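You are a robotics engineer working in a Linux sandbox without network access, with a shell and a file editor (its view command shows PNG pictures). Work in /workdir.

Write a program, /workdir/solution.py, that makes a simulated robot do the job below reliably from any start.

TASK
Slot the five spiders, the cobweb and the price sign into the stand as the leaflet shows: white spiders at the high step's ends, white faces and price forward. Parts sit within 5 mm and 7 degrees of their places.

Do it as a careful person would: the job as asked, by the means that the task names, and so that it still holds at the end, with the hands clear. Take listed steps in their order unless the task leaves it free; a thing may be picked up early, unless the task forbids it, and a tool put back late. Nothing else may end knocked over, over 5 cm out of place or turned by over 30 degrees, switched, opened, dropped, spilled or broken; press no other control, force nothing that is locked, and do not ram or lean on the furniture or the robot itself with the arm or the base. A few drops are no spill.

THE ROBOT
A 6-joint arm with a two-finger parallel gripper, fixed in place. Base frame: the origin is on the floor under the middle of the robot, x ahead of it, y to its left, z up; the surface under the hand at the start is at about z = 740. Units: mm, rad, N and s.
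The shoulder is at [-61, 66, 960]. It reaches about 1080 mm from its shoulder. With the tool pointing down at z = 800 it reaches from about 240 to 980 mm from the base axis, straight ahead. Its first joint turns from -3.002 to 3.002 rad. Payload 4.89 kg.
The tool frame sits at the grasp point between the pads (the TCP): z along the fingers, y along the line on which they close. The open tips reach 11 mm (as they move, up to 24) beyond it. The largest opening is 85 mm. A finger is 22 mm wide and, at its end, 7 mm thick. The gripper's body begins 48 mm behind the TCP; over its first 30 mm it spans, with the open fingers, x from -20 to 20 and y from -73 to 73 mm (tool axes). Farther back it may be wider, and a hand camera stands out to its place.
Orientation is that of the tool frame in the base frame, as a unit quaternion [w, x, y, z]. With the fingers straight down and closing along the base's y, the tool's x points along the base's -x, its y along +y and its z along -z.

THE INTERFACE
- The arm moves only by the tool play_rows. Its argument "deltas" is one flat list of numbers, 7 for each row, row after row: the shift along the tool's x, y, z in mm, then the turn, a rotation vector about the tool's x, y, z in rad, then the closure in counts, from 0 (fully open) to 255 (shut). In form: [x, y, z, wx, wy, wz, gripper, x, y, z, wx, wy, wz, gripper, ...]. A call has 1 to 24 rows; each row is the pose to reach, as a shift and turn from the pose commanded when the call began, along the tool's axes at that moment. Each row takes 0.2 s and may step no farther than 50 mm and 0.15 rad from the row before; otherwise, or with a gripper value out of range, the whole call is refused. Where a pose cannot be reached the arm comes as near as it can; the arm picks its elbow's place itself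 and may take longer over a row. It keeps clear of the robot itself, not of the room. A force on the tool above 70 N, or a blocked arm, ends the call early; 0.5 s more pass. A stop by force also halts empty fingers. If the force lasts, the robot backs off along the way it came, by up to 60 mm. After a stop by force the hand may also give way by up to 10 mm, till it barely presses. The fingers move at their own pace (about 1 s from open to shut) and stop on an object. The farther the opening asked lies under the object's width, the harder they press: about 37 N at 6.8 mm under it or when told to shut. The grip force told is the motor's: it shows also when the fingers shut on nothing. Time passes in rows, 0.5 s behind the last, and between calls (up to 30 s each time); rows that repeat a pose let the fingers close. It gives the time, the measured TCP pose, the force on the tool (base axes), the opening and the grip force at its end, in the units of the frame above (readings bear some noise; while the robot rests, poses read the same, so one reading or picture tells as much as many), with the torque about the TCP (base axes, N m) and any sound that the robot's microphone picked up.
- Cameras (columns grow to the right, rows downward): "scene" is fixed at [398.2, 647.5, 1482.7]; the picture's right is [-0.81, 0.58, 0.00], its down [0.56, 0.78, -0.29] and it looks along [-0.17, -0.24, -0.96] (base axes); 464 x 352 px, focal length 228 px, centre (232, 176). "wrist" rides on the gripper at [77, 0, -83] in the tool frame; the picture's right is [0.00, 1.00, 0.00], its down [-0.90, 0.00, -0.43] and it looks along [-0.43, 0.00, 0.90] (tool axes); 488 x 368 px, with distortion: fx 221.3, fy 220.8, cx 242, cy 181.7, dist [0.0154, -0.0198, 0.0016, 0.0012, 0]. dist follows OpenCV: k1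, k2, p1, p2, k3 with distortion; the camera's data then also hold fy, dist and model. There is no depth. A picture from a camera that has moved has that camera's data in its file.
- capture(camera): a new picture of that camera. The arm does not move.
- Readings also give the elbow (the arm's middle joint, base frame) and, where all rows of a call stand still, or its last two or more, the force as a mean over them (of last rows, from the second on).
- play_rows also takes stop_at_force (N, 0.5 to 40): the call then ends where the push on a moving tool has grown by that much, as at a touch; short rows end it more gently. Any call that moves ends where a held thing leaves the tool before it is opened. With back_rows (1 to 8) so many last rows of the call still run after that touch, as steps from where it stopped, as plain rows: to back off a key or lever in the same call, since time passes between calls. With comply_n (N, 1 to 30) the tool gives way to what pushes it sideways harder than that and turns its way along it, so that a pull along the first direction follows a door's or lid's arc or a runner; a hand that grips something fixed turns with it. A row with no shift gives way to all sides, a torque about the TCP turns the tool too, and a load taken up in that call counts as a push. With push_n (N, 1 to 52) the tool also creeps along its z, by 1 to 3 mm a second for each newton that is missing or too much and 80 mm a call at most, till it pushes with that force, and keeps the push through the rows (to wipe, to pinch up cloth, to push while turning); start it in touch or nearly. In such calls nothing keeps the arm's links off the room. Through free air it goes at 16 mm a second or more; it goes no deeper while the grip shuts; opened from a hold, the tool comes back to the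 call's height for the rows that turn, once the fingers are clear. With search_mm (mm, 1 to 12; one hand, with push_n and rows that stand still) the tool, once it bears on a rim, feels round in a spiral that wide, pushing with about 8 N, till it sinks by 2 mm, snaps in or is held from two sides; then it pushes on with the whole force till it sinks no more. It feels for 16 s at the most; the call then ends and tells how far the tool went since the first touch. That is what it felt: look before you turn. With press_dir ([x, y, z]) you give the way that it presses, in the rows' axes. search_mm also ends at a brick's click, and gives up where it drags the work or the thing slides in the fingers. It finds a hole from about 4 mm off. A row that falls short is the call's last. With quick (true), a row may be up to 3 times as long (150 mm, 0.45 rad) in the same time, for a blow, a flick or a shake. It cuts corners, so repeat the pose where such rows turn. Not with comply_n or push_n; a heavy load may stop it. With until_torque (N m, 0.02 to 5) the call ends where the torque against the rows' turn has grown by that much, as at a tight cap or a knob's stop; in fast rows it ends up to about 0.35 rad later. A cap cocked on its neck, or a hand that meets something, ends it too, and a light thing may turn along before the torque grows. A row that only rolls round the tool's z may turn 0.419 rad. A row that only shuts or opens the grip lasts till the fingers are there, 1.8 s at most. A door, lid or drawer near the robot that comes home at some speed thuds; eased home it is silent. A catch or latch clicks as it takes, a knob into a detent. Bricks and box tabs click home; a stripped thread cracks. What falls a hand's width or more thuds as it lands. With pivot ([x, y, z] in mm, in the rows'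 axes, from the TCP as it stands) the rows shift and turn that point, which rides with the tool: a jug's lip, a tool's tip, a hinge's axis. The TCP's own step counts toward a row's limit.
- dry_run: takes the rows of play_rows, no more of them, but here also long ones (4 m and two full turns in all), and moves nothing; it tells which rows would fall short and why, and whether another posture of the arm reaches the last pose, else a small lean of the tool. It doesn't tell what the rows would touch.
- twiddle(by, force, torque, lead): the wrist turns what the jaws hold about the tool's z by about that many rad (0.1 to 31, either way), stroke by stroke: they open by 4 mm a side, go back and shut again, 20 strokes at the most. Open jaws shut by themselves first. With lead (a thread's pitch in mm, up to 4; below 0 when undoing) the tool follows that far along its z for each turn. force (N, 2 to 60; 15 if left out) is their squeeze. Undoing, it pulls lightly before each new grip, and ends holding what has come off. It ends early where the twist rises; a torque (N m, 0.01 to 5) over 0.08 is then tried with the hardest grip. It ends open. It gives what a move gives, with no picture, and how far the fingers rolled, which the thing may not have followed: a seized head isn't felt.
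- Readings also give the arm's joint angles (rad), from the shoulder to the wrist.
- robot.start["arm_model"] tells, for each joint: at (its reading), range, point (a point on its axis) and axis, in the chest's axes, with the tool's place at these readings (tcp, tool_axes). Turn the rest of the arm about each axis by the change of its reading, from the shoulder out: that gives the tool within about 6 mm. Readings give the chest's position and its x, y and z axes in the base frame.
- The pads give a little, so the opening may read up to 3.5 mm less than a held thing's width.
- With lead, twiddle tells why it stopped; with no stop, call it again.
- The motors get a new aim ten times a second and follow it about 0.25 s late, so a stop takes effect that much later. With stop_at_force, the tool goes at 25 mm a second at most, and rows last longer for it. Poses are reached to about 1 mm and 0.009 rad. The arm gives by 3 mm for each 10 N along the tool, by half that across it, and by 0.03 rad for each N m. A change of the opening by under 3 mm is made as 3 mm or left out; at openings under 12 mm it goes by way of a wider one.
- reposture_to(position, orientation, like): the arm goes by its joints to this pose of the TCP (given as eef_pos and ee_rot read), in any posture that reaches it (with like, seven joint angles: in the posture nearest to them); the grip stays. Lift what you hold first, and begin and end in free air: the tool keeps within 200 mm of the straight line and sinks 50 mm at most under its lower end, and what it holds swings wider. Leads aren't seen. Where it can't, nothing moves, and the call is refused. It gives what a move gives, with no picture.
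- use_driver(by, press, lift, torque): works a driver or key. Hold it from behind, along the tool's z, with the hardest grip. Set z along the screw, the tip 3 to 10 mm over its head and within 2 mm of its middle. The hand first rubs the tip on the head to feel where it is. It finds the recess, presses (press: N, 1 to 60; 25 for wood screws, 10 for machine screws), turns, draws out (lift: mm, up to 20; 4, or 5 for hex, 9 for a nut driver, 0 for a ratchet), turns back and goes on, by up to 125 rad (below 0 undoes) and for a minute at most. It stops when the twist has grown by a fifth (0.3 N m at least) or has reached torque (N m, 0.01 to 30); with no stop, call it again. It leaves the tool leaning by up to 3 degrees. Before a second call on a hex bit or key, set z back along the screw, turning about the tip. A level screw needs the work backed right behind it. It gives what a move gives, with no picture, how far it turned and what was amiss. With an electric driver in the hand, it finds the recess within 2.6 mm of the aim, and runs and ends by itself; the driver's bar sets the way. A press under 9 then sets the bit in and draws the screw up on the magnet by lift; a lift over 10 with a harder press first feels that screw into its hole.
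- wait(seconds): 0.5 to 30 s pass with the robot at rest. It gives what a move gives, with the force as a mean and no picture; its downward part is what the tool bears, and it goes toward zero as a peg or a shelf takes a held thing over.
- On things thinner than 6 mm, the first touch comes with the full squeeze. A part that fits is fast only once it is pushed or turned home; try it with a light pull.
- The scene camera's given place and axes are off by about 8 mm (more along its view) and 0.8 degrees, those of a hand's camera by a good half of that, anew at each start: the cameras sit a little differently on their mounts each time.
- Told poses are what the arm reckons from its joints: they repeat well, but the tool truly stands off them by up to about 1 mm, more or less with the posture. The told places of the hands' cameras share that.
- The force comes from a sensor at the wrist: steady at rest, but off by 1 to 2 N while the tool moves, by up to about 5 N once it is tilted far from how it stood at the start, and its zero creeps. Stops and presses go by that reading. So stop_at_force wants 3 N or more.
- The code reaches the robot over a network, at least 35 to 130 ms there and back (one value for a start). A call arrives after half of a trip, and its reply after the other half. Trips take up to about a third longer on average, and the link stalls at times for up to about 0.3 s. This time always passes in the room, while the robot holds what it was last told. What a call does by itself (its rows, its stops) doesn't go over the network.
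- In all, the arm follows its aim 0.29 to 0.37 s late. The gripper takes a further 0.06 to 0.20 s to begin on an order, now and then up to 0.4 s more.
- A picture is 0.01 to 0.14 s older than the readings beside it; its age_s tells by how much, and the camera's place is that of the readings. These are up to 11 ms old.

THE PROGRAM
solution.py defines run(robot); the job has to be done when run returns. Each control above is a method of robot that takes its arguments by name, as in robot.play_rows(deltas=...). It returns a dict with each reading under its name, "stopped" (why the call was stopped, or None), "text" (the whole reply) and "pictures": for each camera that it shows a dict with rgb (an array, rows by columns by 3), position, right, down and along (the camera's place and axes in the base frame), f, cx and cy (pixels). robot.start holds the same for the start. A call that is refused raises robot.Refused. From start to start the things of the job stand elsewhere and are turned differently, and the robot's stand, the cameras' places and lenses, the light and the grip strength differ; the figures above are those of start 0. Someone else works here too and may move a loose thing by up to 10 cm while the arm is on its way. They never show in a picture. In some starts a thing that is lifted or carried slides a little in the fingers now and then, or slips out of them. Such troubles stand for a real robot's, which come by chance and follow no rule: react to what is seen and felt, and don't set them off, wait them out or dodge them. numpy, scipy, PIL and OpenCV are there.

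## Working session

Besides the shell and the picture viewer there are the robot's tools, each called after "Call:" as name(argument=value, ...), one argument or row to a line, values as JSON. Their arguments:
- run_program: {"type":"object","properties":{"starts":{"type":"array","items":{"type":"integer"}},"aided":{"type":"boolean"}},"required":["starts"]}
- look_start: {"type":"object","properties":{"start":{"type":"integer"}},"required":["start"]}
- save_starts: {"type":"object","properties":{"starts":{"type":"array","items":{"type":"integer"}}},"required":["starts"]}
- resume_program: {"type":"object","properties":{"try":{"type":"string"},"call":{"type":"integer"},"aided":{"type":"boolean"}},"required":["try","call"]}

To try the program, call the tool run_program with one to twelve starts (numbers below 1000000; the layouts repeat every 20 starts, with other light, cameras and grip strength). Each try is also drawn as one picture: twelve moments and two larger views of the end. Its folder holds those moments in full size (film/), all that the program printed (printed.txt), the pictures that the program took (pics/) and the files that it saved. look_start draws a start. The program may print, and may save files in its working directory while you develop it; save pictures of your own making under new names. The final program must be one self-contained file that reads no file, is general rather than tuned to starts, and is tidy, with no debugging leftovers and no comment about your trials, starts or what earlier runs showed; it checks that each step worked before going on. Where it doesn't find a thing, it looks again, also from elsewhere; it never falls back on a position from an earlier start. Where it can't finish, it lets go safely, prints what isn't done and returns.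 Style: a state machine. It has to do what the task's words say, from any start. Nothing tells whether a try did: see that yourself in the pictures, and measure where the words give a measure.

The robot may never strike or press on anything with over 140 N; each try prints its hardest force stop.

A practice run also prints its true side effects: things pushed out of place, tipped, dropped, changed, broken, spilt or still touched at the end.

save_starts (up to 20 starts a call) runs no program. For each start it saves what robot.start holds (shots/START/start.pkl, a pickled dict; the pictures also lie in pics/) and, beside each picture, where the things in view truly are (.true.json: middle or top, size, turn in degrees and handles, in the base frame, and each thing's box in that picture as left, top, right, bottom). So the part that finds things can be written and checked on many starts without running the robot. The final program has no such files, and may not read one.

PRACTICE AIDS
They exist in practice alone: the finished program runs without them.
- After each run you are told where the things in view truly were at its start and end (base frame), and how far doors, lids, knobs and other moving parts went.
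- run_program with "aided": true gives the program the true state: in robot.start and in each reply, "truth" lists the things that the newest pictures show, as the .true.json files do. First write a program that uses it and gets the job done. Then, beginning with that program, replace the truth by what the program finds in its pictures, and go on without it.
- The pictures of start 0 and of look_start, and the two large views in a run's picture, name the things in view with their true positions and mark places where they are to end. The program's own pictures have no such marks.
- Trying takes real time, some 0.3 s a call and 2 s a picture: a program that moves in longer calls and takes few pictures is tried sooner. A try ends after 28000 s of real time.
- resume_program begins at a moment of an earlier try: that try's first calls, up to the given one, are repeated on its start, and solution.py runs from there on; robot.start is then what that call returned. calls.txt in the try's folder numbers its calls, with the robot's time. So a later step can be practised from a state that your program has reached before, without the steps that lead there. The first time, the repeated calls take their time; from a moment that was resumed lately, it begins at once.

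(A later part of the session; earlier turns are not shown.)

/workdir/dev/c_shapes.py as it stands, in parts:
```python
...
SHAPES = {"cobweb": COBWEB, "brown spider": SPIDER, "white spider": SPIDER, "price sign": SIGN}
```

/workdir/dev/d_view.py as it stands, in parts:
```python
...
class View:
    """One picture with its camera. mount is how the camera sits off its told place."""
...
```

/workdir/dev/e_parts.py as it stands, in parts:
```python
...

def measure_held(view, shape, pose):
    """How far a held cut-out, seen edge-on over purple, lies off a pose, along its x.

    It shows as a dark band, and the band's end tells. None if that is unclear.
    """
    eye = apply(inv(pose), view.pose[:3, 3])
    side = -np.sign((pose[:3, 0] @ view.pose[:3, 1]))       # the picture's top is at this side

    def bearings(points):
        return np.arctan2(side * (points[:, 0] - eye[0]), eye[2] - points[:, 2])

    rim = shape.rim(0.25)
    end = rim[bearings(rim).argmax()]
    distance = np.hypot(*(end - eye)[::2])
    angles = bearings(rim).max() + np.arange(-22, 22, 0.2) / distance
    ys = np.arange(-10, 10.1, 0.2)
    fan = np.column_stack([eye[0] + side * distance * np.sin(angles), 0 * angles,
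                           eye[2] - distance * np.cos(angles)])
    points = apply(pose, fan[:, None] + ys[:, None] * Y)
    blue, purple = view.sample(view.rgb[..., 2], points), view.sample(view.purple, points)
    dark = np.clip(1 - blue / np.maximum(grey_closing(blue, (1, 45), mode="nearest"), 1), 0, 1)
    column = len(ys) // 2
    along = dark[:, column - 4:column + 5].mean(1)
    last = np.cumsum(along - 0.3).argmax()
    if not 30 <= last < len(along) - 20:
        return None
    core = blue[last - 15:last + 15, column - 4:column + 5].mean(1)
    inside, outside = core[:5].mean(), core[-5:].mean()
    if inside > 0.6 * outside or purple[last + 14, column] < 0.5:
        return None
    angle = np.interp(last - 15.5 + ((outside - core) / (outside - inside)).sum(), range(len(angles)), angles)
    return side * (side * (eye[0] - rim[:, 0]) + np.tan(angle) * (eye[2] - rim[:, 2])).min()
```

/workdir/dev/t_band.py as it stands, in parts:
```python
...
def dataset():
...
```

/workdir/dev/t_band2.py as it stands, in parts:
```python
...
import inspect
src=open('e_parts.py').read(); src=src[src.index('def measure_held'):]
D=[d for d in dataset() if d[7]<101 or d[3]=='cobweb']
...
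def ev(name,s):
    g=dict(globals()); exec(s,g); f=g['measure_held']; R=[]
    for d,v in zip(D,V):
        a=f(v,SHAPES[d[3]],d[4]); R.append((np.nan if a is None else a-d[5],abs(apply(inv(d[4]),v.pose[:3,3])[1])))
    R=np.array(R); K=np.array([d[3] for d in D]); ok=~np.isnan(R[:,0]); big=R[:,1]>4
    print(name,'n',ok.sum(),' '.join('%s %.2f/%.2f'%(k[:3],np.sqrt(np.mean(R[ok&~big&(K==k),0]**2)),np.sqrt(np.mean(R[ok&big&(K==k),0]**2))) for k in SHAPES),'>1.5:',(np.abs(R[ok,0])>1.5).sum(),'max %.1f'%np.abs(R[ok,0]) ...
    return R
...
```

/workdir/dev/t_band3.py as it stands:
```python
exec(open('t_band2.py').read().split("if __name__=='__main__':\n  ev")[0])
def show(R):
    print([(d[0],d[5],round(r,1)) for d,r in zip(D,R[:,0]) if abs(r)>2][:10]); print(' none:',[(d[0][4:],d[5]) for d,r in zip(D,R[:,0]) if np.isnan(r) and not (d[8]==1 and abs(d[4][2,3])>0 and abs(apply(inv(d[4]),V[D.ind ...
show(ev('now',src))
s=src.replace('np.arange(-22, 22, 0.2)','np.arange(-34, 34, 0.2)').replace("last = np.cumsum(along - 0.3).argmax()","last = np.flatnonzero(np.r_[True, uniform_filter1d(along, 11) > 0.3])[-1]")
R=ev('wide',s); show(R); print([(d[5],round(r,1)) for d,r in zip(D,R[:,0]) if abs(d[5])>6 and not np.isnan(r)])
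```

```bash
cd /workdir/dev; sed -n 400,780p f_job.py; cat dbg.py
```

```text
        along = along or 0.0
        self.grip = shift(-along) @ self.grip
        slid = abs(early) > 1.5 or (abs(along) > 1.5 and not settled)
        astray = self.last_grip is not self.carry_grip and np.linalg.norm((self.grip - self.last_grip)[:3, 3]) > 3.5
        if slid and self.stage > 0:         # in front of the cobweb there is no room to take it from above
            return self.return_to_rest
        if slid or astray:
            self.next_grip = shift(z=14) @ self.carry_grip if slid else self.last_grip
            return self.regrip
        if self.stage == len(self.rests) - 1:
            return self.insert
        self.hop(self.stage + 1)
        return self.feel

    def regrip(self):
        """Lets the cut-out stand straight between loose fingers, and takes it anew."""
        arm, rest = self.arm, self.rest()
        x, y, _ = self.foot(rest)
        standing = rest @ shift(x, y)
        tips, goal = arm.pose @ shift(z=TIPS), standing @ self.next_grip @ shift(z=TIPS)
        higher = shift(z=np.clip(max(goal[2, 3], rest[2, 3] + 40) - tips[2, 3], 0, 16)) @ tips   # frees the palm
        arm.set_jaws(LOOSE)
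        arm.follow([pose @ shift(z=-TIPS) for pose in line(tips, higher, 6) + line(higher, goal, 6)])
        if not self.take_hold(standing):
            raise Dropped("it slipped out of the fingers")
        arm.rise(3)
        return self.feel_again

    def feel_again(self):
        return self.feel(settled=True)

    def probe(self, mouth, depth, hinge=np.inf):
        """Feels for a slot with light touches, each where the earlier ones make it likeliest.

        Pushes the cut-out home there, and tells whether it went in. One that can swing about a
        hinge at some height is swung across the slot, not shifted.
        """
        arm = self.arm
        x, y = np.meshgrid(*[np.arange(-6, 6.1, 0.2)] * 2, indexing="ij")
        spread = (x / 1.3) ** 2 + (y / (1 + 80 / hinge)) ** 2
        belief = np.exp(-spread / 0.8) + 0.02 * np.exp(-spread / 8)
        for _ in range(8):
            best = uniform_filter(belief, 8).argmax()
            aim = mouth @ shift(x.flat[best], y.flat[best]) @ turn(X * y.flat[best] / hinge)
            for _ in range(3):
                arm.move(aim @ shift(z=2.5) @ self.grip, 6)
                if np.abs(self.foot(aim)[:2]).max() < 0.45:
                    break
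            free = arm.force
            arm.move(aim @ shift(z=-4) @ self.grip, 1.0, stop_at=3)
            trace('  peck', apply(inv(mouth), aim[:3, 3])[:2], self.foot(mouth), (arm.force - free) @ mouth[:3, :3])  #D
            if self.foot(mouth)[2] < -0.5:
                arm.move(aim @ shift(z=-depth - 2) @ self.grip, 1.0, stop_at=7)
                trace('  push', self.foot(mouth), (arm.force - free) @ mouth[:3, :3])  #D
            foot = self.foot(mouth)
            if foot[2] < -5.5:
                return True
            miss = np.maximum(np.abs(x - foot[0]), np.abs(y - foot[1]))
            if foot[2] < -0.5:      # caught on the chamfer, which pushes toward the middle
                push = (arm.force - free) @ mouth[:3, :3]
                toward = ramp((x - foot[0]) * push[0] + (y - foot[1]) * push[1], -0.4, 0.4)
                belief *= 0.05 + ramp(miss, 2.2, 1.5) * ramp(miss, 0.2, 0.8) * toward
            else:
                belief *= 0.1 + ramp(miss, 0.7, 1.3)
            arm.rise(3 - foot[2])
            if foot[2] > 1:         # it has slid in the fingers
                break
        return False

    def insert(self):
        self.arm.rise(3)
        went_in = self.probe(self.stand @ shift(*SLOTS[self.slot]), SLOT_DEPTH)
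        return self.release if went_in else self.return_to_rest

    def return_to_rest(self):
        self.limit("slot the cut-out in", 3)
        self.hop(0)
        self.touch_down(self.rest())
        self.next_grip = shift(z=14) @ self.carry_grip
        return self.regrip

    def release(self):
        self.arm.set_jaws(AJAR if self.last_grip is self.carry_grip else FREE)
        self.placed[self.slot] = self.part.kind
        trace('  released F', self.arm.force @ self.stand[:3, :3])  #D
        self.arm.rise(self.part.shape.height + 15 - apply(self.grip, Z * TIPS)[2], 8)
        return self.check

    def views_of_seat(self):
        """Pictures of the slot's cut-out from the front, one from each place that can be reached."""
        seat, height = self.seat_of(self.slot), self.part.shape.height
        tips = max(height + 30, 185 - SLOTS[self.slot, 2])
        near, *far = [[seat @ shift(y=-front) @ grip_at(0, tips + higher, side) for side in (1, -1)]
                      for front, higher in ((70, 0), (110, -25), (130, 20))]
        near.sort(key=lambda pose: abs(wrist_roll(pose) - wrist_roll(self.arm.pose)))
        for places in (near, *far):
            if self.travel(*places):
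                yield self.look()
        for aside in (0, -0.6, 0.6):
            yield self.view_of(apply(seat, Z * height / 2), yaw_of(seat) + np.pi / 2 + aside, 130, 260)

    def is_seated(self, pose):
        off = inv(self.seat_of(self.slot)) @ pose
        return all(np.abs(off[:3, 3]) < (4, 5, 7.5)) and off.diagonal().min() > np.cos(rad(6))

    def check(self):
        """Looks whether the cut-out has stayed in its slot, if need be from several places."""
        seat, kind = self.seat_of(self.slot), self.part.kind
        self.arm.jaws = AJAR
        for view in filter(None, self.views_of_seat()):
            pose, score = refit_part([view], kind, seat, (0, 2, 3, 4))
            trace('  seated', self.slot, round(score, 2), six(inv(seat) @ pose), right_colour(view, kind, pose), truth(self, kind, seat))  #D
            if score > SURE[kind] and self.is_seated(pose):
                return self.choose
        del self.placed[self.slot]
        self.fallen = seat
        return self.size_up

    def finish(self):
        self.arm.rise(40)
        print("All seven cut-outs are in their slots.")
        trace('END', [(k, truth(self, kind, self.seat_of(k), True)) for k, kind in self.placed.items()])  #D

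    # ------------------------------------------------------------ states: setbacks

    def views_round(self, place, height):
        """Pictures of a place from three sides."""
        bearing, views = polar(place)[1], []
        for yaw in (-0.2, -2.2, 1.9):
            views.append(self.view_of(place, bearing + yaw, 0.35 * height, height))
        return [view for view in views if view]

    def doubt(self):
        """A cut-out is not as it seemed. Its board may have been moved, or else it lies or leans."""
        part, self.fallen = self.part, self.part.pose
        if self.upset:
            self.loose.remove(part)
            return self.size_up
        self.upset = True
        self.loose = [other for other in self.loose if np.linalg.norm((other.pose - part.pose)[:2, 3]) > 200]
        return self.survey

    def note_drop(self):
        """Notes where the cut-out was let go of, and looks whether it fell back into its rails."""
        home, tips = self.part.pose, apply(self.arm.pose, Z * TIPS)
        self.upset, self.fallen = True, upright(*tips[:2], self.table, yaw_of(self.arm.pose))
        self.arm.jaws = OPEN
        view = np.linalg.norm(tips[:2] - home[:2, 3]) < 60 and self.view_of(home[:3, 3], yaw_of(home) + np.pi / 2, 140, 330)
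        if view:
            self.note_parts(view, home[:3, 3])
        return self.search if self.part.kind in self.lacking() else self.choose

    def search(self):
        """Looks for a cut-out that lies or leans round where it was last known to be."""
        self.limit("find what was dropped", 8)
        kind, last = self.part.kind, apply(self.fallen, Z * self.part.shape.hub)
        lost = upright(*last[:2], self.table, polar(last)[1])
        self.arm.jaws = OPEN
        standing = [part.pose for part in self.loose] + [self.seat_of(slot) for slot in self.placed]
        for aside in ((0, 0, 0), (-120, 0, 0), (0, 200, 0), (0, -200, 0), (150, 0, 0)):
            views = self.views_round(apply(lost, aside), 330)
            score, pose = find_fallen(views, kind, apply(lost, aside), 160, standing)
            trace('  FELL', round(score, 2), pose is not None and (apply(pose, Z * self.part.shape.height / 2), np.degrees(np.arccos([-pose[2, 1], pose[2, 2]]))), [(t['centre'], t['yaw'], t['tilt']) for t in _T['truth'] or [] if _KIND.get(t['name']) == self.part.kind and t['tilt'] not in range(86, 95)], 'from', last)  #D
            if score > FOUND - 0.1:
                self.fallen = pose
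                return self.size_up
        raise Trouble(f"the dropped {kind} was not found")

    def room_for(self, tool, hand=WIDE_HAND):
        """How much room the hand and the arm have, coming straight down to a pose."""
        known, beyond = self.obstacles()
        return min(lowest(tool, hand[hand[:, 2] < -15]) - self.table - 6, clearance(tool, hand, beyond) + 2,
                   *(clearance(shift(z=height) @ tool, hand, known) for height in (0, 20, 50, 90)), leeway(tool))

    def holders(self, grip):
        """Where a pinched cut-out can be stood, best first: the mouth, and whether of its own slot."""
        options = []
        for turned in (False, True) if self.part.shape is not COBWEB and grip[2, 2] < -0.45 else ():
            about = turn(Z * np.pi * turned)
            if turned != self.face_shows or self.part.kind in ALIKE_BEHIND:
                options.append((self.stand @ shift(*SLOTS[self.slot]) @ about, True))
            options += [(rail @ shift(z=RAIL_DEPTH) @ about, False) for rail in self.rails
                        if all(np.linalg.norm((rail - part.pose)[:3, 3]) > 30 for part in self.loose)]
        rooms = [self.room_for(mouth @ shift(z=-SLOT_DEPTH) @ grip) for mouth, _ in options]
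        order = np.argsort([-min(room, 20) - 10 * own for room, (_, own) in zip(rooms, options)], kind="stable")
        trace('  holders', [(round(r), o[1]) for r, o in zip(rooms, options)])  #D
        return (options[i] for i in order if rooms[i] > 4
                and all(self.route(options[i][0] @ shift(0, y, z) @ grip) for y, z in ((0, -SLOT_DEPTH), (-30, 60))))

    def lays(self, grip):
        """Where a pinched cut-out can be laid so as to take it better, best first.

        The cobweb is leant on the high step, with its top jutting out. The others lie flat.
        """
        (front, back, height), shape = STEPS[1], self.part.shape
        if shape is COBWEB:
            leant = turn(X * rad(-54)) @ shift(0, -1.5, -height / np.cos(rad(54)))
            places = [upright(0, edge, height, yaw) @ leant for edge, yaw in ((front, 0), (back, np.pi))]
            hand, takes = SLIM_HAND, [grip_at(0, 150, side) for side in (1, -1)]
        else:
            flat = turn(X * rad(-90)) @ shift(0, -1.5, -shape.hub)
            places = [upright(0, y, 0, yaw) @ flat for y, yaw in product((-155, 155), rad(range(0, 360, 60)))]
            hand, takes = WIDE_HAND, [take for take in pinches(shape) if next(self.holders(take), None)]
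        rails = np.array(self.rails + [part.pose for part in self.loose])[:, :3, 3]
        options = []
        for x, place in product((0, -100, 100), places):
            pose = self.stand @ shift(x) @ place
            aside = np.linalg.norm(rails[:, None] - apply(pose, shape.rim(15)), axis=2).min() - 70
            room = min(self.room_for(pose @ grip), aside, polar(apply(pose, Z * shape.hub))[0] - 300)
            options += [(min(room, self.room_for(pose @ take @ shift(z=-30), hand)), pose, take) for take in takes]
        trace('  lays', sorted(round(o[0]) for o in options)[-4:])  #D
        return (pose for room, pose, take in sorted(options, key=lambda option: -option[0])
                if room > 4 and self.route(pose @ grip) and self.route(pose @ take))

    def size_up(self):
        """Looks at a fallen cut-out from close by."""
        self.limit("pick the cut-out up", 8)
        kind, half = self.part.kind, self.part.shape.height / 2
        self.arm.jaws, up = OPEN, -self.fallen[:3, 1]
        views = self.views_round(apply(self.fallen, Z * half) + 70 * (up - up[2] * Z), 240)
        pose, score = refit_part(views, kind, self.fallen, range(6), half) if views else (self.fallen, 0)
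        trace('  close', round(score, 2), six(inv(self.fallen) @ pose), 'tilt', np.degrees(np.arccos([-pose[2, 1], pose[2, 2]])), 'middle', apply(pose, Z * half))  #D
        if score < FOUND:
            return self.search
        facing = max(views, key=lambda view: -apply(inv(pose), view.pose[:3, 3])[1])
        self.fallen, self.face_shows = pose, right_colour(facing, kind, pose)
        if any(self.is_seated(front) for front in self.fronts()):
            self.placed[self.slot] = kind
            return self.choose
        return self.take_by_faces

    def fronts(self):
        """The poses of the fallen cut-out that have a face in front that may be in front."""
        return [self.fallen @ turn(Z * np.pi * back) for back in (False, True)
                if back != self.face_shows or self.part.kind in ALIKE_BEHIND]

    def take_by_faces(self):
        """Takes a cut-out that stands or leans as it would from its rails, if its top is free."""
        arm, shape = self.arm, self.part.shape
        arm.jaws = jaws_for(10)
        grips = [(shape.alike[sector] @ shift(z=shape.crown - depth - CARRY_TIPS[self.part.kind]) @ self.carry_grip, depth)
                 for sector, depth in product((0, 1, -1) if shape is COBWEB else [0], (42, 33, 25, 19, 15, 11))]
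        for (grip, depth), pose in product(grips + [(self.last_grip, 40)], self.fronts()):
            goal = pose @ grip
            near = goal @ shift(z=-depth - 20)
            if (min(self.room_for(tool, SLIM_HAND) for tool in (goal, near)) > 2 and self.route(goal)
                    and self.route(self.seat_of(self.slot) @ grip) and self.travel(near)):
                break
        else:
            return self.pinch
        trace('  by faces', depth, np.degrees(angles_of(grip)))  #D
        if not self.close_on(pose, goal):
            trace('  TOP FAILED', six(inv(goal) @ arm.pose), arm.force)  #D
            arm.jaws = jaws_for(10)
            arm.move(near, 3)
            return self.pinch if self.visits["pick the cut-out up", self.slot] % 3 == 0 else self.size_up
        self.fallen = None
        return self.draw_out

    def pinch(self):
        """Takes a fallen cut-out by its edges: if it can be, so that it can be stood up at once."""
        arm, pose, width = self.arm, self.fallen, self.part.shape.waist[0]
        arm.jaws = jaws_for(width + 7)
        if min(np.linalg.norm((pose - self.seat_of(slot))[:3, 3]) for slot in range(len(SLOTS))) < 12:
            raise Trouble(f"the {self.part.kind} is stuck askew in the stand")
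        grips = pinches(self.part.shape)
        rooms = [self.room_for(pose @ grip) for grip in grips]
        trace('  rooms', np.round(rooms))  #D
        ways = [(self.tried.count(number), second, -min(room, 8), number)
                for (number, room), second in product(enumerate(rooms), (False, True)) if room > 1]
        for _, second, _, number in sorted(ways):
            grip = grips[number]
            if self.route(pose @ grip) and next((self.lays if second else self.holders)(grip), None) is not None:
                self.tried.append(number)
                if self.travel(pose @ shift(y=-22) @ grip):
                    break
        else:
            raise Trouble(f"the hand cannot get at the fallen {self.part.kind}")
        short = tips_at(width) - tips_at(width + 7)
        arm.move(pose @ shift(y=-8) @ grip @ shift(z=short), 3, stop_at=5)
        touched = arm.move(pose @ shift(y=0.8) @ grip @ shift(z=short), 0.7, stop_at=3)
        trace('  down', touched, six(inv(pose) @ arm.pose @ shift(z=-short) @ inv(grip)), np.degrees(angles_of(grip)), arm.force)  #D
        arm.move(arm.pose @ shift(z=-short))
        arm.set_jaws(SHUT)
        self.grip = inv(pose) @ arm.pose
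        trace('  pinched', arm.reading['finger_gap'], arm.reading['gripper_force'], arm.force)  #D
        self.look()  #D
        if abs(arm.reading["finger_gap"] - width + 1) > 6:
            self.let_go()
            arm.move(within_reach(shift(z=50) @ arm.pose), 6)
            return self.search
        arm.move(pose @ shift(y=-12) @ self.grip, 3)
        self.tried = []
        return self.lay_down if second else self.stand_up

    def let_go(self):
        self.arm.set_jaws(jaws_for(min(self.arm.reading["finger_gap"] + 7, 85)))

    def lay_down(self):
        """Lays a pinched cut-out where it can be taken in a better way."""
        arm, pose = self.arm, next(self.lays(self.grip), None)
        if pose is None or not self.travel(shift(z=25) @ pose @ self.grip):
            raise Trouble(f"there is nowhere to lay the {self.part.kind}")
        self.look()  #D
        arm.move(shift(z=-3) @ pose @ self.grip, 1.5, stop_at=3)
        trace('  propped', six(inv(pose) @ arm.pose @ inv(self.grip)), arm.force, truth(self, self.part.kind, shift(z=25) @ pose))  #D
        self.let_go()
        self.fallen = pose
        arm.move(arm.pose @ shift(z=-60), 6)
        return self.search

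    def stand_up(self):
        """Turns a pinched cut-out upright and stands it in its slot, or else in empty rails."""
        self.limit("stand the cut-out up", 6)
        arm, part, hinge = self.arm, self.part, self.part.shape.waist[1]
        mouth, own = next(self.holders(self.grip), (None, None))
        if mouth is None or not self.travel(mouth @ shift(0, -12, 30) @ self.grip):
            raise Trouble(f"there is nowhere to stand the {part.kind}")
        view = self.look()
        pose, score = refit_part([view], part.kind, arm.pose @ inv(self.grip), (0, 2, 4), hinge)
        trace('  in hand', own, round(score, 2), six(self.grip @ inv(arm.pose) @ pose), truth(self, part.kind, pose), arm.reading['finger_gap'])  #D
        if score > SURE[part.kind] - 0.1:
            self.grip = inv(pose) @ arm.pose
        believed, self.face_shows = self.face_shows, right_colour(view, part.kind, pose)
        if believed != self.face_shows and part.kind not in ALIKE_BEHIND:
            return self.stand_up
        beside = mouth @ shift(0, -12, 0 if own else -RAIL_DEPTH)
        arm.move(beside @ shift(z=8) @ self.grip, 6)
        early = self.touch_down(beside)
        trace('  touched', early)  #D
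        arm.rise(3 + mouth[2, 3] - beside[2, 3], 4)
        if not self.probe(mouth, SLOT_DEPTH if own else RAIL_DEPTH, hinge):
            arm.rise(15, 6)
            return self.stand_up
        self.let_go()
        arm.move(shift(*mouth[:3, :3] @ [0, -15, 6]) @ arm.pose, 4)
        if own:
            self.placed[self.slot] = part.kind
        else:
            part.pose = mouth @ shift(z=-RAIL_DEPTH) @ turn(Z * np.pi * (not self.face_shows))
            self.loose.append(part)
        self.fallen = None
        arm.move(shift(*mouth[:3, :3] @ [0, -15, 60]) @ arm.pose, 12)
        return self.check if own else self.choose

    def back_off(self):
        """Lifts the hand clear and takes the step up again."""
        self.visits.clear()
        if self.arm.jaws == LOOSE:
            self.arm.set_jaws(SHUT)
        self.arm.move(within_reach(shift(z=25) @ self.arm.pose), 6)
        if self.arm.holding:
            return self.carry if self.fallen is None else self.lay_down
        self.loose = []
        return self.find_stand if self.slot is None else self.survey

    def give_up(self):
        """Sets down what is held: where it was taken from, or else where it is."""
        arm = self.arm
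        if not arm.holding:
            return None
        home = self.part.pose if self.fallen is None else self.fallen
        with suppress(Trouble):
            self.travel(shift(z=SLIDE) @ home @ self.grip)
        with suppress(Trouble):
            arm.move(shift(z=self.table - arm.pose[2, 3]) @ arm.pose, 2.5, stop_at=4)
        with suppress(Trouble):
            self.let_go()
            arm.rise(100, 8)


def run(robot):
    Job(robot).run()


import pickle
_log = []
_n = [0]
def trace(*a):
    if not _log: _log.append(open('log.txt', 'w'))
    np.set_printoptions(suppress=True, precision=2, linewidth=200, legacy='1.25')
    _log[0].write(' '.join(str(x) for x in a) + '\n'); _log[0].flush()
def six(r): return np.r_[r[:3, 3], np.degrees(Rotation.from_matrix(r[:3, :3]).as_rotvec())]
_T = {}
def picture(self):
    self.follow([self.pose])
    r = self.robot.capture(camera="wrist"); _T['pic'] = r['pictures']['wrist']; _T['truth'] = r.get('truth')
    return _T['pic']
Arm.picture = picture
def keep(job, view):
    _n[0] += 1
    d = dict(pic=_T['pic'], truth=_T['truth'], mount=job.mount, stand=job.stand, tool=job.arm.pose, grip=job.grip, slot=job.slot, placed=dict(job.placed), kind=job.part and job.part.kind, part=job.part and job.part.pose, holding=job.arm.holding, loose=[(p.kind, p.pose) for p in job.loose])
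    pickle.dump(d, open('v%03d.pkl' % _n[0], 'wb')); trace('  [v%03d]' % _n[0])
_KIND = {'brown display spider': 'brown spider', 'white display spider': 'white spider', 'cobweb cutout': 'cobweb', 'price sign': 'price sign'}
def truth(job, kind, pose, fresh=False):
    c = [t for t in _T.get('truth') or [] if _KIND.get(t['name']) == kind]
    if not c: return ''
    mid = pose @ shift(z=SHAPES[kind].height / 2 + 0.5)
    t = min(c, key=lambda t: np.linalg.norm(t['centre'] - mid[:3, 3]))
    return 'T %s yaw %.1f tilt %s h %s' % (apply(inv(mid), t['centre']).round(1), np.degrees(wrap(rad(t['yaw']) - yaw_of(pose))), t['tilt'], t['foot_top_z'][1] - t['foot_top_z'][0])


import base64
def snap(job, state):
    d = {k: v for k, v in job.__dict__.items() if k not in ('robot', 'arm')}
    def plain(v):
        if isinstance(v, Part): return ('PART', id(v), dict((k, x) for k, x in v.__dict__.items() if k != 'shape'))
        if isinstance(v, list): return [plain(x) for x in v]
        return v
    d = {k: plain(v) for k, v in d.items()}
    pickle.dump((d, state.__name__, job.arm.jaws), open('s%03d.pkl' % _calls[0], 'wb'))
    trace('>', state.__name__, job.slot, 't', job.arm.reading['clock'], 'call', _calls[0])
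_calls = [0]
class _Counting:
    def __init__(self, robot): self.r = robot
    def __getattr__(self, name):
        v = getattr(self.r, name)
        if name in ('play_rows', 'dry_run', 'capture', 'wait', 'reposture_to'):
            def f(**k):
                _calls[0] += 1
                return v(**k)
            return f
        return v
_RESUME = None
def run(robot):
    job = Job(_Counting(robot))
    if _RESUME:
        _calls[0] = _RESUME[0]
        d, name, job.arm.jaws = pickle.loads(base64.b64decode(_RESUME[1]))
        made = {}
        def live(v):
            if isinstance(v, tuple) and len(v) == 3 and isinstance(v[0], str) and v[0] == 'PART':
                if v[1] not in made:
                    made[v[1]] = Part(v[2]['kind'], v[2]['pose']); made[v[1]].__dict__.update(v[2])
                return made[v[1]]
            if isinstance(v, list): return [live(x) for x in v]
            return v
        job.arm.shut = job.arm.jaws == SHUT
        job.__dict__.update({k: live(v) for k, v in d.items()})
        job.arm.reading = robot.wait(seconds=0.5) if 'eef_pos' not in robot.start else robot.start
        _T['state'] = getattr(job, name); job.run()
    else:
        job.run()
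```

```bash
tail -12 /tmp/bash_jobs.1000/f7f8bf0ba582/stdout
```

```text
ok  037_start53/v085.pkl bro tilt 84 off 10 n3 old 0.76 new 0.76 err 3 58s
ok  037_start53/v122.pkl pri tilt 71 off 11 n3 old 0.87 new 0.87 err 6 5s
BAD 039_start82/v014.pkl cob tilt 119 off 14 n10 old 0.30 new 0.26 err 115 259s
ok  039_start82/v047.pkl bro tilt 115 off 76 n3 old 0.95 new 0.95 err 1 11s
ok  039_start82/v100.pkl whi tilt 23 off 187 n3 old 0.65 new 0.95 err 0 12s
ok  039_start84/v018.pkl bro tilt 116 off 20 n3 old 0.91 new 0.91 err 1 11s
ok  039_start86/v041.pkl whi tilt 97 off 29 n15 old 0.34 new 0.71 err 2 279s
ok  039_start88/v018.pkl bro tilt 67 off 50 n3 old 0.94 new 0.94 err 2 11s
BAD 039_start88/v077.pkl pri tilt 45 off 201 n3 old 0.78 new 0.78 err 447 28s
BAD 039_start89/v017.pkl bro tilt 180 off 243 n15 old 0.41 new 0.32 err 791 287s
BAD 039_start90/v087.pkl bro tilt 104 off 41 n3 old 0.61 new 0.61 err 20 52s
14 26
```

```bash
cd /tmp/bash_jobs.1000/f7f8bf0ba582; ls; head -c 1500 stdout; echo; cat stderr | tail; grep -n "wide\|now" stdout
```

```text
pid
rc
stderr
stdout
waiter
2
BAD 037_start40/v060.pkl whi tilt 158 off 336 n9 old 0.37 new 0.34 err 328 146s
ok  037_start40/v110.pkl bro tilt 6 off 5 n3 old 0.75 new 0.75 err 2 48s
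BAD 037_start40/v117.pkl bro tilt 6 off 1 n9 old 0.50 new 0.51 err 2 177s
ok  037_start40/v137.pkl pri tilt 75 off 27 n3 old 0.75 new 0.75 err 2 32s
ok  037_start41/v047.pkl whi tilt 119 off 66 n3 old 0.87 new 0.87 err 1 11s
ok  037_start41/v113.pkl pri tilt 62 off 4 n3 old 0.75 new 0.75 err 3 31s
BAD 037_start42/v014.pkl cob tilt 49 off 239 n9 old 0.31 new 0.24 err 349 244s
BAD 037_start47/v014.pkl cob tilt 170 off 179 n9 old 0.27 new 0.26 err 208 239s
BAD 037_start51/v018.pkl cob tilt 0 off 251 n13 old 0.26 new 0.18 err 281 265s
ok  037_start51/v047.pkl bro tilt 0 off 229 n12 old 0.60 new 0.76 err 1 207s
BAD 037_start51/v089.pkl whi tilt 180 off 348 n9 old 0.35 new 0.28 err 254 145s
BAD 037_start51/v183.pkl pri tilt 180 off 335 n3 old 0.69 new 0.69 err 484 30s
ok  037_start53/v014.pkl cob tilt 2 off 189 n2 old 0.70 new 0.70 err 1 60s
ok  037_start53/v061.pkl whi tilt 108 off 37 n3 old 0.78 new 0.78 err 2 58s
BAD 037_start53/v068.pkl whi tilt 169 off 654 n15 old 0.40 new 0.31 err 840 284s
ok  037_start53/v085.pkl bro tilt 84 off 10 n3 old 0.76 new 0.76 err 3 58s
ok  037_start53/v122.pkl pri tilt 71 off 11 n3 old 0.87 new 0.87 err 6 5s
BAD 039_start82/v014.pkl cob tilt 119 off 14 n10 old 0.30 new 0.26 err 115 259s
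ok  039_start82/v047.pkl bro tilt 115 off 76 n3 old 0.95 new 0.95 err 1 11s
ok  039_start82/v100.pkl whi tilt 2
```

```bash
cd /workdir/dev; cat /tmp/bash_jobs.1000/f7f8bf0ba582/stdout | wc; cat t_band.py; time timeout 500 python t_band3.py
```

```text
     28     393    2011
exec(open('load.py').read())
import re,os
def dataset():
    if os.path.exists('/tmp/band.pkl'): return pickle.load(open('/tmp/band.pkl','rb'))
    out=[]
    for d in sorted(glob.glob('../runs/03[4-9]_*')+glob.glob('../runs/04*')):
        if not os.path.exists(d+'/log.txt'): continue
        ls=open(d+'/log.txt').read().split('\n')
        for a,b in zip(ls,ls[1:]):
            m=re.search(r'feel early (\S+) band (\S+) tips \[(.*?)\] T \[(.*?)\] yaw \S+ tilt \S+ h (\S+)',b)
            if m and '[v' in a:
                D=pickle.load(open(d+'/'+a.strip()[1:-1]+'.pkl','rb'))
                out.append((d[8:]+'/'+a.strip()[1:-1],D['pic'],D['mount'],D['kind'],D['tool']@inv(D['grip']),float(m[4].split()[0]),float(m[1]),float(m[5]),D['slot']))
    pickle.dump(out,open('/tmp/band.pkl','wb')); return out
if __name__=='__main__':
    R=[]
    for name,pic,mount,kind,pose,t,early,h,slot in dataset():
        v=View(pic,mount); a=measure_held(v,SHAPES[kind],pose); eye=apply(inv(pose),v.pose[:3,3])
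        R.append((name,kind,a,t,eye,early,h,slot))
    for k in SHAPES:
        e=np.array([r[2]-r[3] for r in R if r[1]==k and r[2] is not None]); print(k,len(e),'none',sum(r[1]==k and r[2] is None for r in R),'mean %.2f sd %.2f'%(e.mean(),e.std()), 'true sd %.2f'%np.std([r[3] for r in R if r[1]==k]))
    for r in R:
        if (r[2] is not None and abs(r[2]-r[3])>1.8) or abs(r[3])>2.2: print(r[0],r[1],r[7],r[2] and round(r[2],1),'T',r[3],'eye',r[4].round(1),'early',r[5],'h',r[6])
real	8m20.291s
user	0m19.225s
sys	2m43.367s
```

```bash
free -m; ps aux --sort=-%mem | head -5; ls -la /tmp/band.pkl; df -h /workdir /tmp | cat
```

```text
               total        used        free      shared  buff/cache   available
Mem:            3984         324        3718          13         131        3660
Swap:              0           0           0
USER       PID %CPU %MEM    VSZ   RSS TTY      STAT START   TIME COMMAND
root         1  0.6  0.3  66616 14048 ?        S<Ll Dec27   4:20 /process_api --firecracker-init --addr 0.0.0.0:2024 --max-ws-buffer-size 32768 --block-local-connections --log-vsock-port 5002 --control-vsock-port 5001 --listen-vsock-port 2024 --tcp-readiness-only --auth-required
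agent    11217  0.0  0.1   7112  4208 ?        R    01:44   0:00 ps aux --sort=-%mem
agent      445  0.0  0.0   6136  3604 ?        Ss   Dec27   0:01 bash /dev/fd/3
-rw-r--r-- 1 agent agent 315721899 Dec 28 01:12 /tmp/band.pkl
Filesystem      Size  Used Avail Use% Mounted on
/dev/vda        252G  8.0G   74G  10% /
/dev/vda        252G  8.0G   74G  10% /
```

```bash
cd /workdir/dev; cat > t_band4.py <<'E'
exec(open('t_band.py').read().split("if __name__")[0])
src=open('e_parts.py').read(); src=src[src.index('def measure_held'):]
D=[d for d in dataset() if d[7]<101 or d[3]=='cobweb']
def mk(s):
    g=dict(globals()); exec(s,g); return g['measure_held']
wide=src.replace('np.arange(-22, 22, 0.2)','np.arange(-34, 34, 0.2)')
F={'now':mk(src),'wide':mk(wide),
   'wide2':mk(wide.replace("last = np.cumsum(along - 0.3).argmax()","last = np.flatnonzero(np.r_[True, uniform_filter1d(along, 11) > 0.3])[-1]"))}
R={k:[] for k in F}
for d in D:
    v=View(d[1],d[2])
    for k,f in F.items():
        a=f(v,SHAPES[d[3]],d[4]); R[k].append(np.nan if a is None else a-d[5])
K=np.array([d[3] for d in D]); S=np.array([d[8] for d in D])
for k,r in R.items():
    r=np.array(r); ok=~np.isnan(r)
    print(k,'n',ok.sum(),'of',len(r),' '.join('%s %.2f'%(kk[:3],np.sqrt(np.mean(r[ok&(K==kk)]**2))) for kk in SHAPES),'>1.5:',(np.abs(r[ok])>1.5).sum(),'max %.1f'%np.abs(r[ok]).max(), 'none not slot1', (~ok&(S!=1)).sum())
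    print('   bad',[(d[0],d[5],round(x,1)) for d,x in zip(D,r) if abs(x)>2][:10])
    print('   big',[(d[5],round(x,1)) for d,x in zip(D,r) if abs(d[5])>6])
    print('   none',[(d[0][4:],d[5]) for d,x in zip(D,r) if np.isnan(x) and d[8]!=1][:12])
E
time timeout 500 python t_band4.py
```

```text
now n 405 of 562 cob 0.63 bro 0.68 whi 0.70 pri 0.65 >1.5: 11 max 1.9 none not slot1 24
   bad []
   big [(10.5, np.float64(nan)), (10.6, np.float64(nan)), (11.7, np.float64(nan)), (13.2, np.float64(nan)), (12.5, np.float64(nan)), (12.9, np.float64(nan)), (15.0, np.float64(nan)), (15.8, np.float64(nan)), (14.9, np.float64(nan)), (14.4, np.float64(nan)), (13.9, np.float64(nan)), (15.7, np.float64(nan)), (16.0, np.float64(nan)), (15.4, np.float64(nan)), (15.7, np.float64(nan)), (21.3, np.float64(nan)), (21.5, np.float64(nan)), (21.4, np.float64(nan)), (24.0, np.float64(nan)), (-14.7, np.float64(nan)), (-14.8, np.float64(nan)), (-9.2, np.float64(nan)), (-10.0, np.float64(nan)), (19.1, np.float64(nan)), (19.3, np.float64(nan)), (17.9, np.float64(nan)), (17.3, np.float64(nan)), (19.1, np.float64(nan)), (18.8, np.float64(nan)), (18.4, np.float64(nan)), (19.3, np.float64(nan)), (18.9, np.float64(nan)), (17.3, np.float64(nan)), (17.7, np.float64(nan)), (17.5, np.float64(nan)), (17.4, np.float64(nan)), (16.6, np.float64(nan)), (17.7, np.float64(nan)), (17.4, np.float64(nan)), (16.7, np.float64(nan)), (17.4, np.float64(nan)), (17.4, np.float64(nan)), (16.6, np.float64(nan)), (17.2, np.float64(nan)), (22.1, np.float64(nan)), (21.7, np.float64(nan)), (21.9, np.float64(nan)), (21.0, np.float64(nan)), (21.7, np.float64(nan)), (21.2, np.float64(nan)), (21.1, np.float64(nan)), (21.0, np.float64(nan)), (23.3, np.float64(nan)), (23.8, np.float64(nan)), (24.0, np.float64(nan)), (23.4, np.float64(nan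)), (23.1, np.float64(nan)), (23.7, np.float64(nan)), (23.2, np.float64(nan)), (22.8, np.float64(nan)), (23.3, np.float64(nan)), (41.0, np.float64(nan)), (41.3, np.float64(nan)), (30.8, np.float64(nan))]
   none [('start22/v038', -0.1), ('start28/v036', 0.1), ('start29/v041', 0.5), ('start32/v041', 0.2), ('start36/v030', 0.7), ('start36/v035', 0.0), ('start23/v034', -0.1), ('start28/v038', -0.4), ('start29/v038', 1.5), ('start30/v038', 0.0), ('start32/v038', 0.4), ('start38/v038', -0.2)]
wide n 397 of 562 cob 0.63 bro 0.67 whi 0.71 pri 0.64 >1.5: 11 max 1.9 none not slot1 41
   bad []
   big [(10.5, np.float64(nan)), (10.6, np.float64(nan)), (11.7, np.float64(nan)), (13.2, np.float64(nan)), (12.5, np.float64(nan)), (12.9, np.float64(nan)), (15.0, np.float64(nan)), (15.8, np.float64(nan)), (14.9, np.float64(nan)), (14.4, np.float64(nan)), (13.9, np.float64(nan)), (15.7, np.float64(nan)), (16.0, np.float64(nan)), (15.4, np.float64(nan)), (15.7, np.float64(nan)), (21.3, np.float64(nan)), (21.5, np.float64(nan)), (21.4, np.float64(nan)), (24.0, np.float64(nan)), (-14.7, np.float64(nan)), (-14.8, np.float64(nan)), (-9.2, np.float64(nan)), (-10.0, np.float64(nan)), (19.1, np.float64(nan)), (19.3, np.float64(nan)), (17.9, np.float64(0.0)), (17.3, np.float64(nan)), (19.1, np.float64(nan)), (18.8, np.float64(nan)), (18.4, np.float64(-0.0)), (19.3, np.float64(nan)), (18.9, np.float64(nan)), (17.3, np.float64(0.0)), (17.7, np.float64(nan)), (17.5, np.float64(nan)), (17.4, np.float64(nan)), (16.6, np.float64(0.3)), (17.7, np.float64(nan)), (17.4, np.float64(nan)), (16.7, np.float64(0.3)), (17.4, np.float64(nan)), (17.4, np.float64(nan)), (16.6, np.float64(0.2)), (17.2, np.float64(nan)), (22.1, np.float64(nan)), (21.7, np.float64(nan)), (21.9, np.float64(-0.4)), (21.0, np.float64(nan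)), (21.7, np.float64(nan)), (21.2, np.float64(-0.2)), (21.1, np.float64(nan)), (21.0, np.float64(nan)), (23.3, np.float64(0.0)), (23.8, np.float64(nan)), (24.0, np.float64(nan)), (23.4, np.float64(nan)), (23.1, np.float64(0.2)), (23.7, np.float64(nan)), (23.2, np.float64(nan)), (22.8, np.float64(0.3)), (23.3, np.float64(nan)), (41.0, np.float64(nan)), (41.3, np.float64(nan)), (30.8, np.float64(nan))]
   none [('start22/v038', -0.1), ('start28/v036', 0.1), ('start29/v041', 0.5), ('start32/v041', 0.2), ('start33/v033', -1.0), ('start33/v038', -0.9), ('start36/v030', 0.7), ('start36/v035', 0.0), ('start37/v038', 1.0), ('start39/v056', 0.7), ('start20/v034', -0.8), ('start23/v034', -0.1)]
wide2 n 366 of 562 cob 0.63 bro 0.66 whi 0.66 pri 0.63 >1.5: 8 max 1.9 none not slot1 64
   bad []
   big [(10.5, np.float64(nan)), (10.6, np.float64(nan)), (11.7, np.float64(nan)), (13.2, np.float64(nan)), (12.5, np.float64(nan)), (12.9, np.float64(nan)), (15.0, np.float64(nan)), (15.8, np.float64(nan)), (14.9, np.float64(nan)), (14.4, np.float64(nan)), (13.9, np.float64(nan)), (15.7, np.float64(nan)), (16.0, np.float64(nan)), (15.4, np.float64(nan)), (15.7, np.float64(nan)), (21.3, np.float64(nan)), (21.5, np.float64(nan)), (21.4, np.float64(nan)), (24.0, np.float64(nan)), (-14.7, np.float64(nan)), (-14.8, np.float64(nan)), (-9.2, np.float64(nan)), (-10.0, np.float64(nan)), (19.1, np.float64(nan)), (19.3, np.float64(nan)), (17.9, np.float64(0.0)), (17.3, np.float64(nan)), (19.1, np.float64(nan)), (18.8, np.float64(nan)), (18.4, np.float64(-0.0)), (19.3, np.float64(nan)), (18.9, np.float64(nan)), (17.3, np.float64(0.0)), (17.7, np.float64(nan)), (17.5, np.float64(nan)), (17.4, np.float64(nan)), (16.6, np.float64(0.3)), (17.7, np.float64(nan)), (17.4, np.float64(nan)), (16.7, np.float64(0.3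)), (17.4, np.float64(nan)), (17.4, np.float64(nan)), (16.6, np.float64(0.1)), (17.2, np.float64(nan)), (22.1, np.float64(nan)), (21.7, np.float64(nan)), (21.9, np.float64(-0.4)), (21.0, np.float64(nan)), (21.7, np.float64(nan)), (21.2, np.float64(-0.2)), (21.1, np.float64(nan)), (21.0, np.float64(nan)), (23.3, np.float64(-0.0)), (23.8, np.float64(nan)), (24.0, np.float64(nan)), (23.4, np.float64(nan)), (23.1, np.float64(0.2)), (23.7, np.float64(nan)), (23.2, np.float64(nan)), (22.8, np.float64(0.4)), (23.3, np.float64(nan)), (41.0, np.float64(nan)), (41.3, np.float64(nan)), (30.8, np.float64(nan))]
   none [('start22/v038', -0.1), ('start28/v030', 0.5), ('start28/v036', 0.1), ('start29/v041', 0.5), ('start30/v014', -1.4), ('start32/v027', 0.4), ('start32/v031', -0.8), ('start32/v035', 0.1), ('start32/v040', 0.8), ('start32/v041', 0.2), ('start33/v033', -1.0), ('start33/v038', -0.9)]
real	0m36.441s
user	0m35.850s
sys	0m0.779s
```

```bash
cd /workdir/runs; for r in $(ls | sed 's/_.*//' | sort -u); do n=$(ls -d ${r}_* | wc -l); inj=$(cat ${r}_*/log.txt 2>/dev/null | grep -c -i "inject\|SKIP"); d=$(cat ${r}_*/log.txt 2>/dev/null | grep -c "^DROP"); echo -n "$r:n$n,i$inj,d$d  "; done; echo; grep -H "^DROP" 03[458]_*/log.txt 02*/log.txt 03[0-3]*/log.txt | cut -c1-150 | tail -50; cat ../dev/e_drop.py
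```

```text
002:n1,i0,d0  003:n1,i0,d0  004:n1,i0,d0  005:n1,i0,d0  006:n1,i0,d0  007:n6,i0,d0  008:n8,i0,d0  009:n10,i0,d0  010:n1,i0,d0  011:n1,i0,d0  012:n1,i0,d0  013:n1,i0,d0  014:n1,i0,d0  015:n1,i0,d0  016:n1,i0,d0  017:n1,i0,d0  018:n1,i0,d0  019:n2,i0,d0  020:n4,i0,d0  021:n6,i0,d6  022:n4,i0,d3  023:n1,i0,d0  024:n4,i2,d2  025:n1,i2,d7  026:n1,i0,d5  027:n1,i1,d3  028:n4,i2,d4  029:n4,i0,d4  030:n3,i3,d11  031:n1,i0,d2  032:n12,i0,d3  033:n1,i0,d0  034:n12,i0,d12  035:n12,i0,d3  036:n1,i0,d1  037:n8,i9,d57  038:n12,i0,d9  039:n8,i7,d58  
021_start10/log.txt:DROP brown spider clock: 161.9 | eef_pos: [395.4, 519.9, 937.4] | ee_rot: [-0.001, -0.682, 0.731, 0.001] | wrist_force: [-0.9, -0.
021_start10/log.txt:DROP brown spider clock: 197.1 | eef_pos: [395.4, 520.3, 948.3] | ee_rot: [0.002, -0.683, 0.73, -0.001] | wrist_force: [-0.9, -1.2
021_start10/log.txt:DROP white spider clock: 421.6 | eef_pos: [512.2, -168.7, 947.9] | ee_rot: [-0.001, 0.815, -0.579, 0.0] | wrist_force: [-0.5, -0.7
021_start16/log.txt:DROP cobweb clock: 75.0 | eef_pos: [155.7, 636.3, 1023.2] | ee_rot: [-0.002, 0.918, -0.397, -0.001] | wrist_force: [0.1, 0.1, -0.2
021_start2/log.txt:DROP white spider clock: 214.8 | eef_pos: [156.9, 830.6, 942.2] | ee_rot: [0.0, 0.934, -0.356, 0.002] | wrist_force: [0.3, 0.2, 0.8
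021_start2/log.txt:DROP white spider clock: 253.6 | eef_pos: [332.1, 621.3, 979.8] | ee_rot: [0.002, 0.952, -0.307, 0.002] | wrist_force: [0.3, 0.2, 0
022_start2/log.txt:DROP brown spider carry 162.6 moved [-0.1 -0.1 73.6]
022_start2/log.txt:DROP white spider carry 313.7 moved [-16.71  18.4  140.3 ]
022_start3/log.txt:DROP brown spider carry 289.3 moved [ 0.6   0.29 71.  ]
024_start0/log.txt:DROP brown spider regrip 218.6 moved [-182.66  283.52   37.47]
024_start2/log.txt:DROP brown spider carry 170.6 moved [ -0.32  -0.17 135.9 ]
025_start1/log.txt:DROP cobweb carry 113.6 moved [  3.35  -3.86 108.2 ]
025_start1/log.txt:DROP cobweb pinch 216.7 moved [  2.08 136.9  -53.75]
025_start1/log.txt:DROP cobweb pinch 300.8 moved [  1.51 141.1  -54.64]
025_start1/log.txt:DROP cobweb pinch 384.7 moved [  3.11 145.68 -53.35]
025_start1/log.txt:DROP cobweb pinch 465.2 moved [  2.54 148.52 -59.35]
025_start1/log.txt:DROP cobweb pinch 542.1 moved [  7.23 170.59 -57.74]
025_start1/log.txt:DROP brown spider carry 568.1 moved [ 187.34 -164.17  185.8 ]
026_start1/log.txt:DROP cobweb pinch 174.7 moved [ 62.76 109.32 161.47]
026_start1/log.txt:DROP cobweb pinch 246.9 moved [ 62.66 110.39 161.31]
026_start1/log.txt:DROP cobweb pinch 319.9 moved [ 62.44 109.85 161.49]
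026_start1/log.txt:DROP cobweb pinch 394.8 moved [ 63.14 109.25 161.39]
026_start1/log.txt:DROP cobweb pinch 469.8 moved [ 63.3  109.84 162.2 ]
027_start1/log.txt:DROP brown spider carry 196.1 moved [ 188.   -164.55  146.8 ]
027_start1/log.txt:DROP white spider carry 699.1 moved [ -6.74  -3.43 120.14]
027_start1/log.txt:DROP white spider carry 853.8 moved [ 15.83 -13.1  148.04]
028_start1/log.txt:DROP cobweb carry 73.2 moved [ 1.38  1.36 84.97]
028_start4/log.txt:DROP cobweb carry 72.7 moved [ -1.17  -3.62 120.65]
028_start5/log.txt:DROP cobweb carry 70.9 moved [-2.17  5.1  96.65]
028_start7/log.txt:DROP cobweb carry 76.4 moved [-4.1  -3.17 72.71]
029_start4/log.txt:DROP cobweb carry 74.1 moved [ -0.89  -3.11 120.92]
029_start5/log.txt:DROP cobweb carry 71.0 moved [-1.2   4.37 96.34]
029_start7/log.txt:DROP cobweb carry 78.0 moved [ -5.37  -6.8  120.02]
029_start8/log.txt:DROP cobweb carry 75.9 moved [ -3.6    1.06 108.32]
030_start13/log.txt:DROP cobweb carry 128.0 moved [ 147.16 -234.44  179.07]
030_start5/log.txt:DROP cobweb carry 121.8 moved [-2.85  0.29 84.45]
030_start5/log.txt:DROP brown spider carry 715.5 moved [-202.11  137.7   166.27]
030_start5/log.txt:DROP white spider carry 865.3 moved [  3.6    2.8  131.71]
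030_start5/log.txt:DROP white spider carry 949.9 moved [  1.12   3.58 120.12]
030_start5/log.txt:DROP brown spider carry 1095.5 moved [109.42 -37.8  143.44]
030_start5/log.txt:DROP brown spider carry 1236.6 moved [-162.37  128.15  252.71]
030_start9/log.txt:DROP cobweb carry 129.8 moved [ 13.33 -13.3  144.46]
030_start9/log.txt:DROP brown spider carry 383.5 moved [-144.22  136.11  147.04]
030_start9/log.txt:DROP white spider carry 473.6 moved [-3.79 -2.35 97.11]
030_start9/log.txt:DROP white spider carry 699.4 moved [-4.73  5.92 84.82]
031_start9/log.txt:DROP white spider carry 472.4 moved [ -4.02  -2.3  108.84]
031_start9/log.txt:DROP white spider carry 723.0 moved [-1.4   1.59 61.04]
032_start24/log.txt:DROP brown spider carry 177.5 moved [ -9.91  10.12 144.7 ]
032_start28/log.txt:DROP brown spider back_off 178.7 moved [-0.32  0.01 89.3 ]
032_start29/log.txt:DROP brown spider check 382.4 moved [-309.16  223.9    51.46]

_carry = Job.carry
_INJECT = dict(slots=(0, 1, 2, 3, 4, 5, 6), seed=0, far=0.35)
def carry(self):
    done = self.__dict__.setdefault('injected', [])
    if self.slot in _INJECT['slots'] and self.slot not in done:
        done.append(self.slot)
        rng = np.random.default_rng(int(self.part.pose[0, 3]) % 1000 * 10 + self.slot + 100000 * _INJECT['seed'])
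        path = self.route(self.rest() @ shift(z=100) @ self.grip)
        up = sum(np.linalg.norm((p - path[0])[:2, 3]) < 1 for p in path)
        n = int(rng.uniform(up + 1, len(path) - 4)) if rng.random() < _INJECT['far'] else int(rng.uniform(4, up + 2))
        self.arm.follow(path[:n])
        self.arm.move(shift(*rng.normal(0, 2.5, 2)) @ self.arm.pose @ turn(rng.normal(0, 0.03, 3)))
        self.arm.set_jaws(200); self.arm.follow([self.arm.pose] * 3)
        raise Dropped('injected')
    return _carry(self)
Job.carry = carry
_back = Job.back_off
def back_off(self):
    if self.fallen is not None and not self.arm.holding:
        trace('SKIP'); self.__dict__.setdefault('skipped', []).append(self.slot); self.fallen = None; self.setbacks = 0
        return self.choose
    return _back(self)
Job.back_off = back_off
Job.todo = lambda self: [(k, s) for k, s in LEAFLET if s not in self.placed and s not in self.__dict__.get('skipped', []) and s <= _INJECT.get('last', 6)]
```

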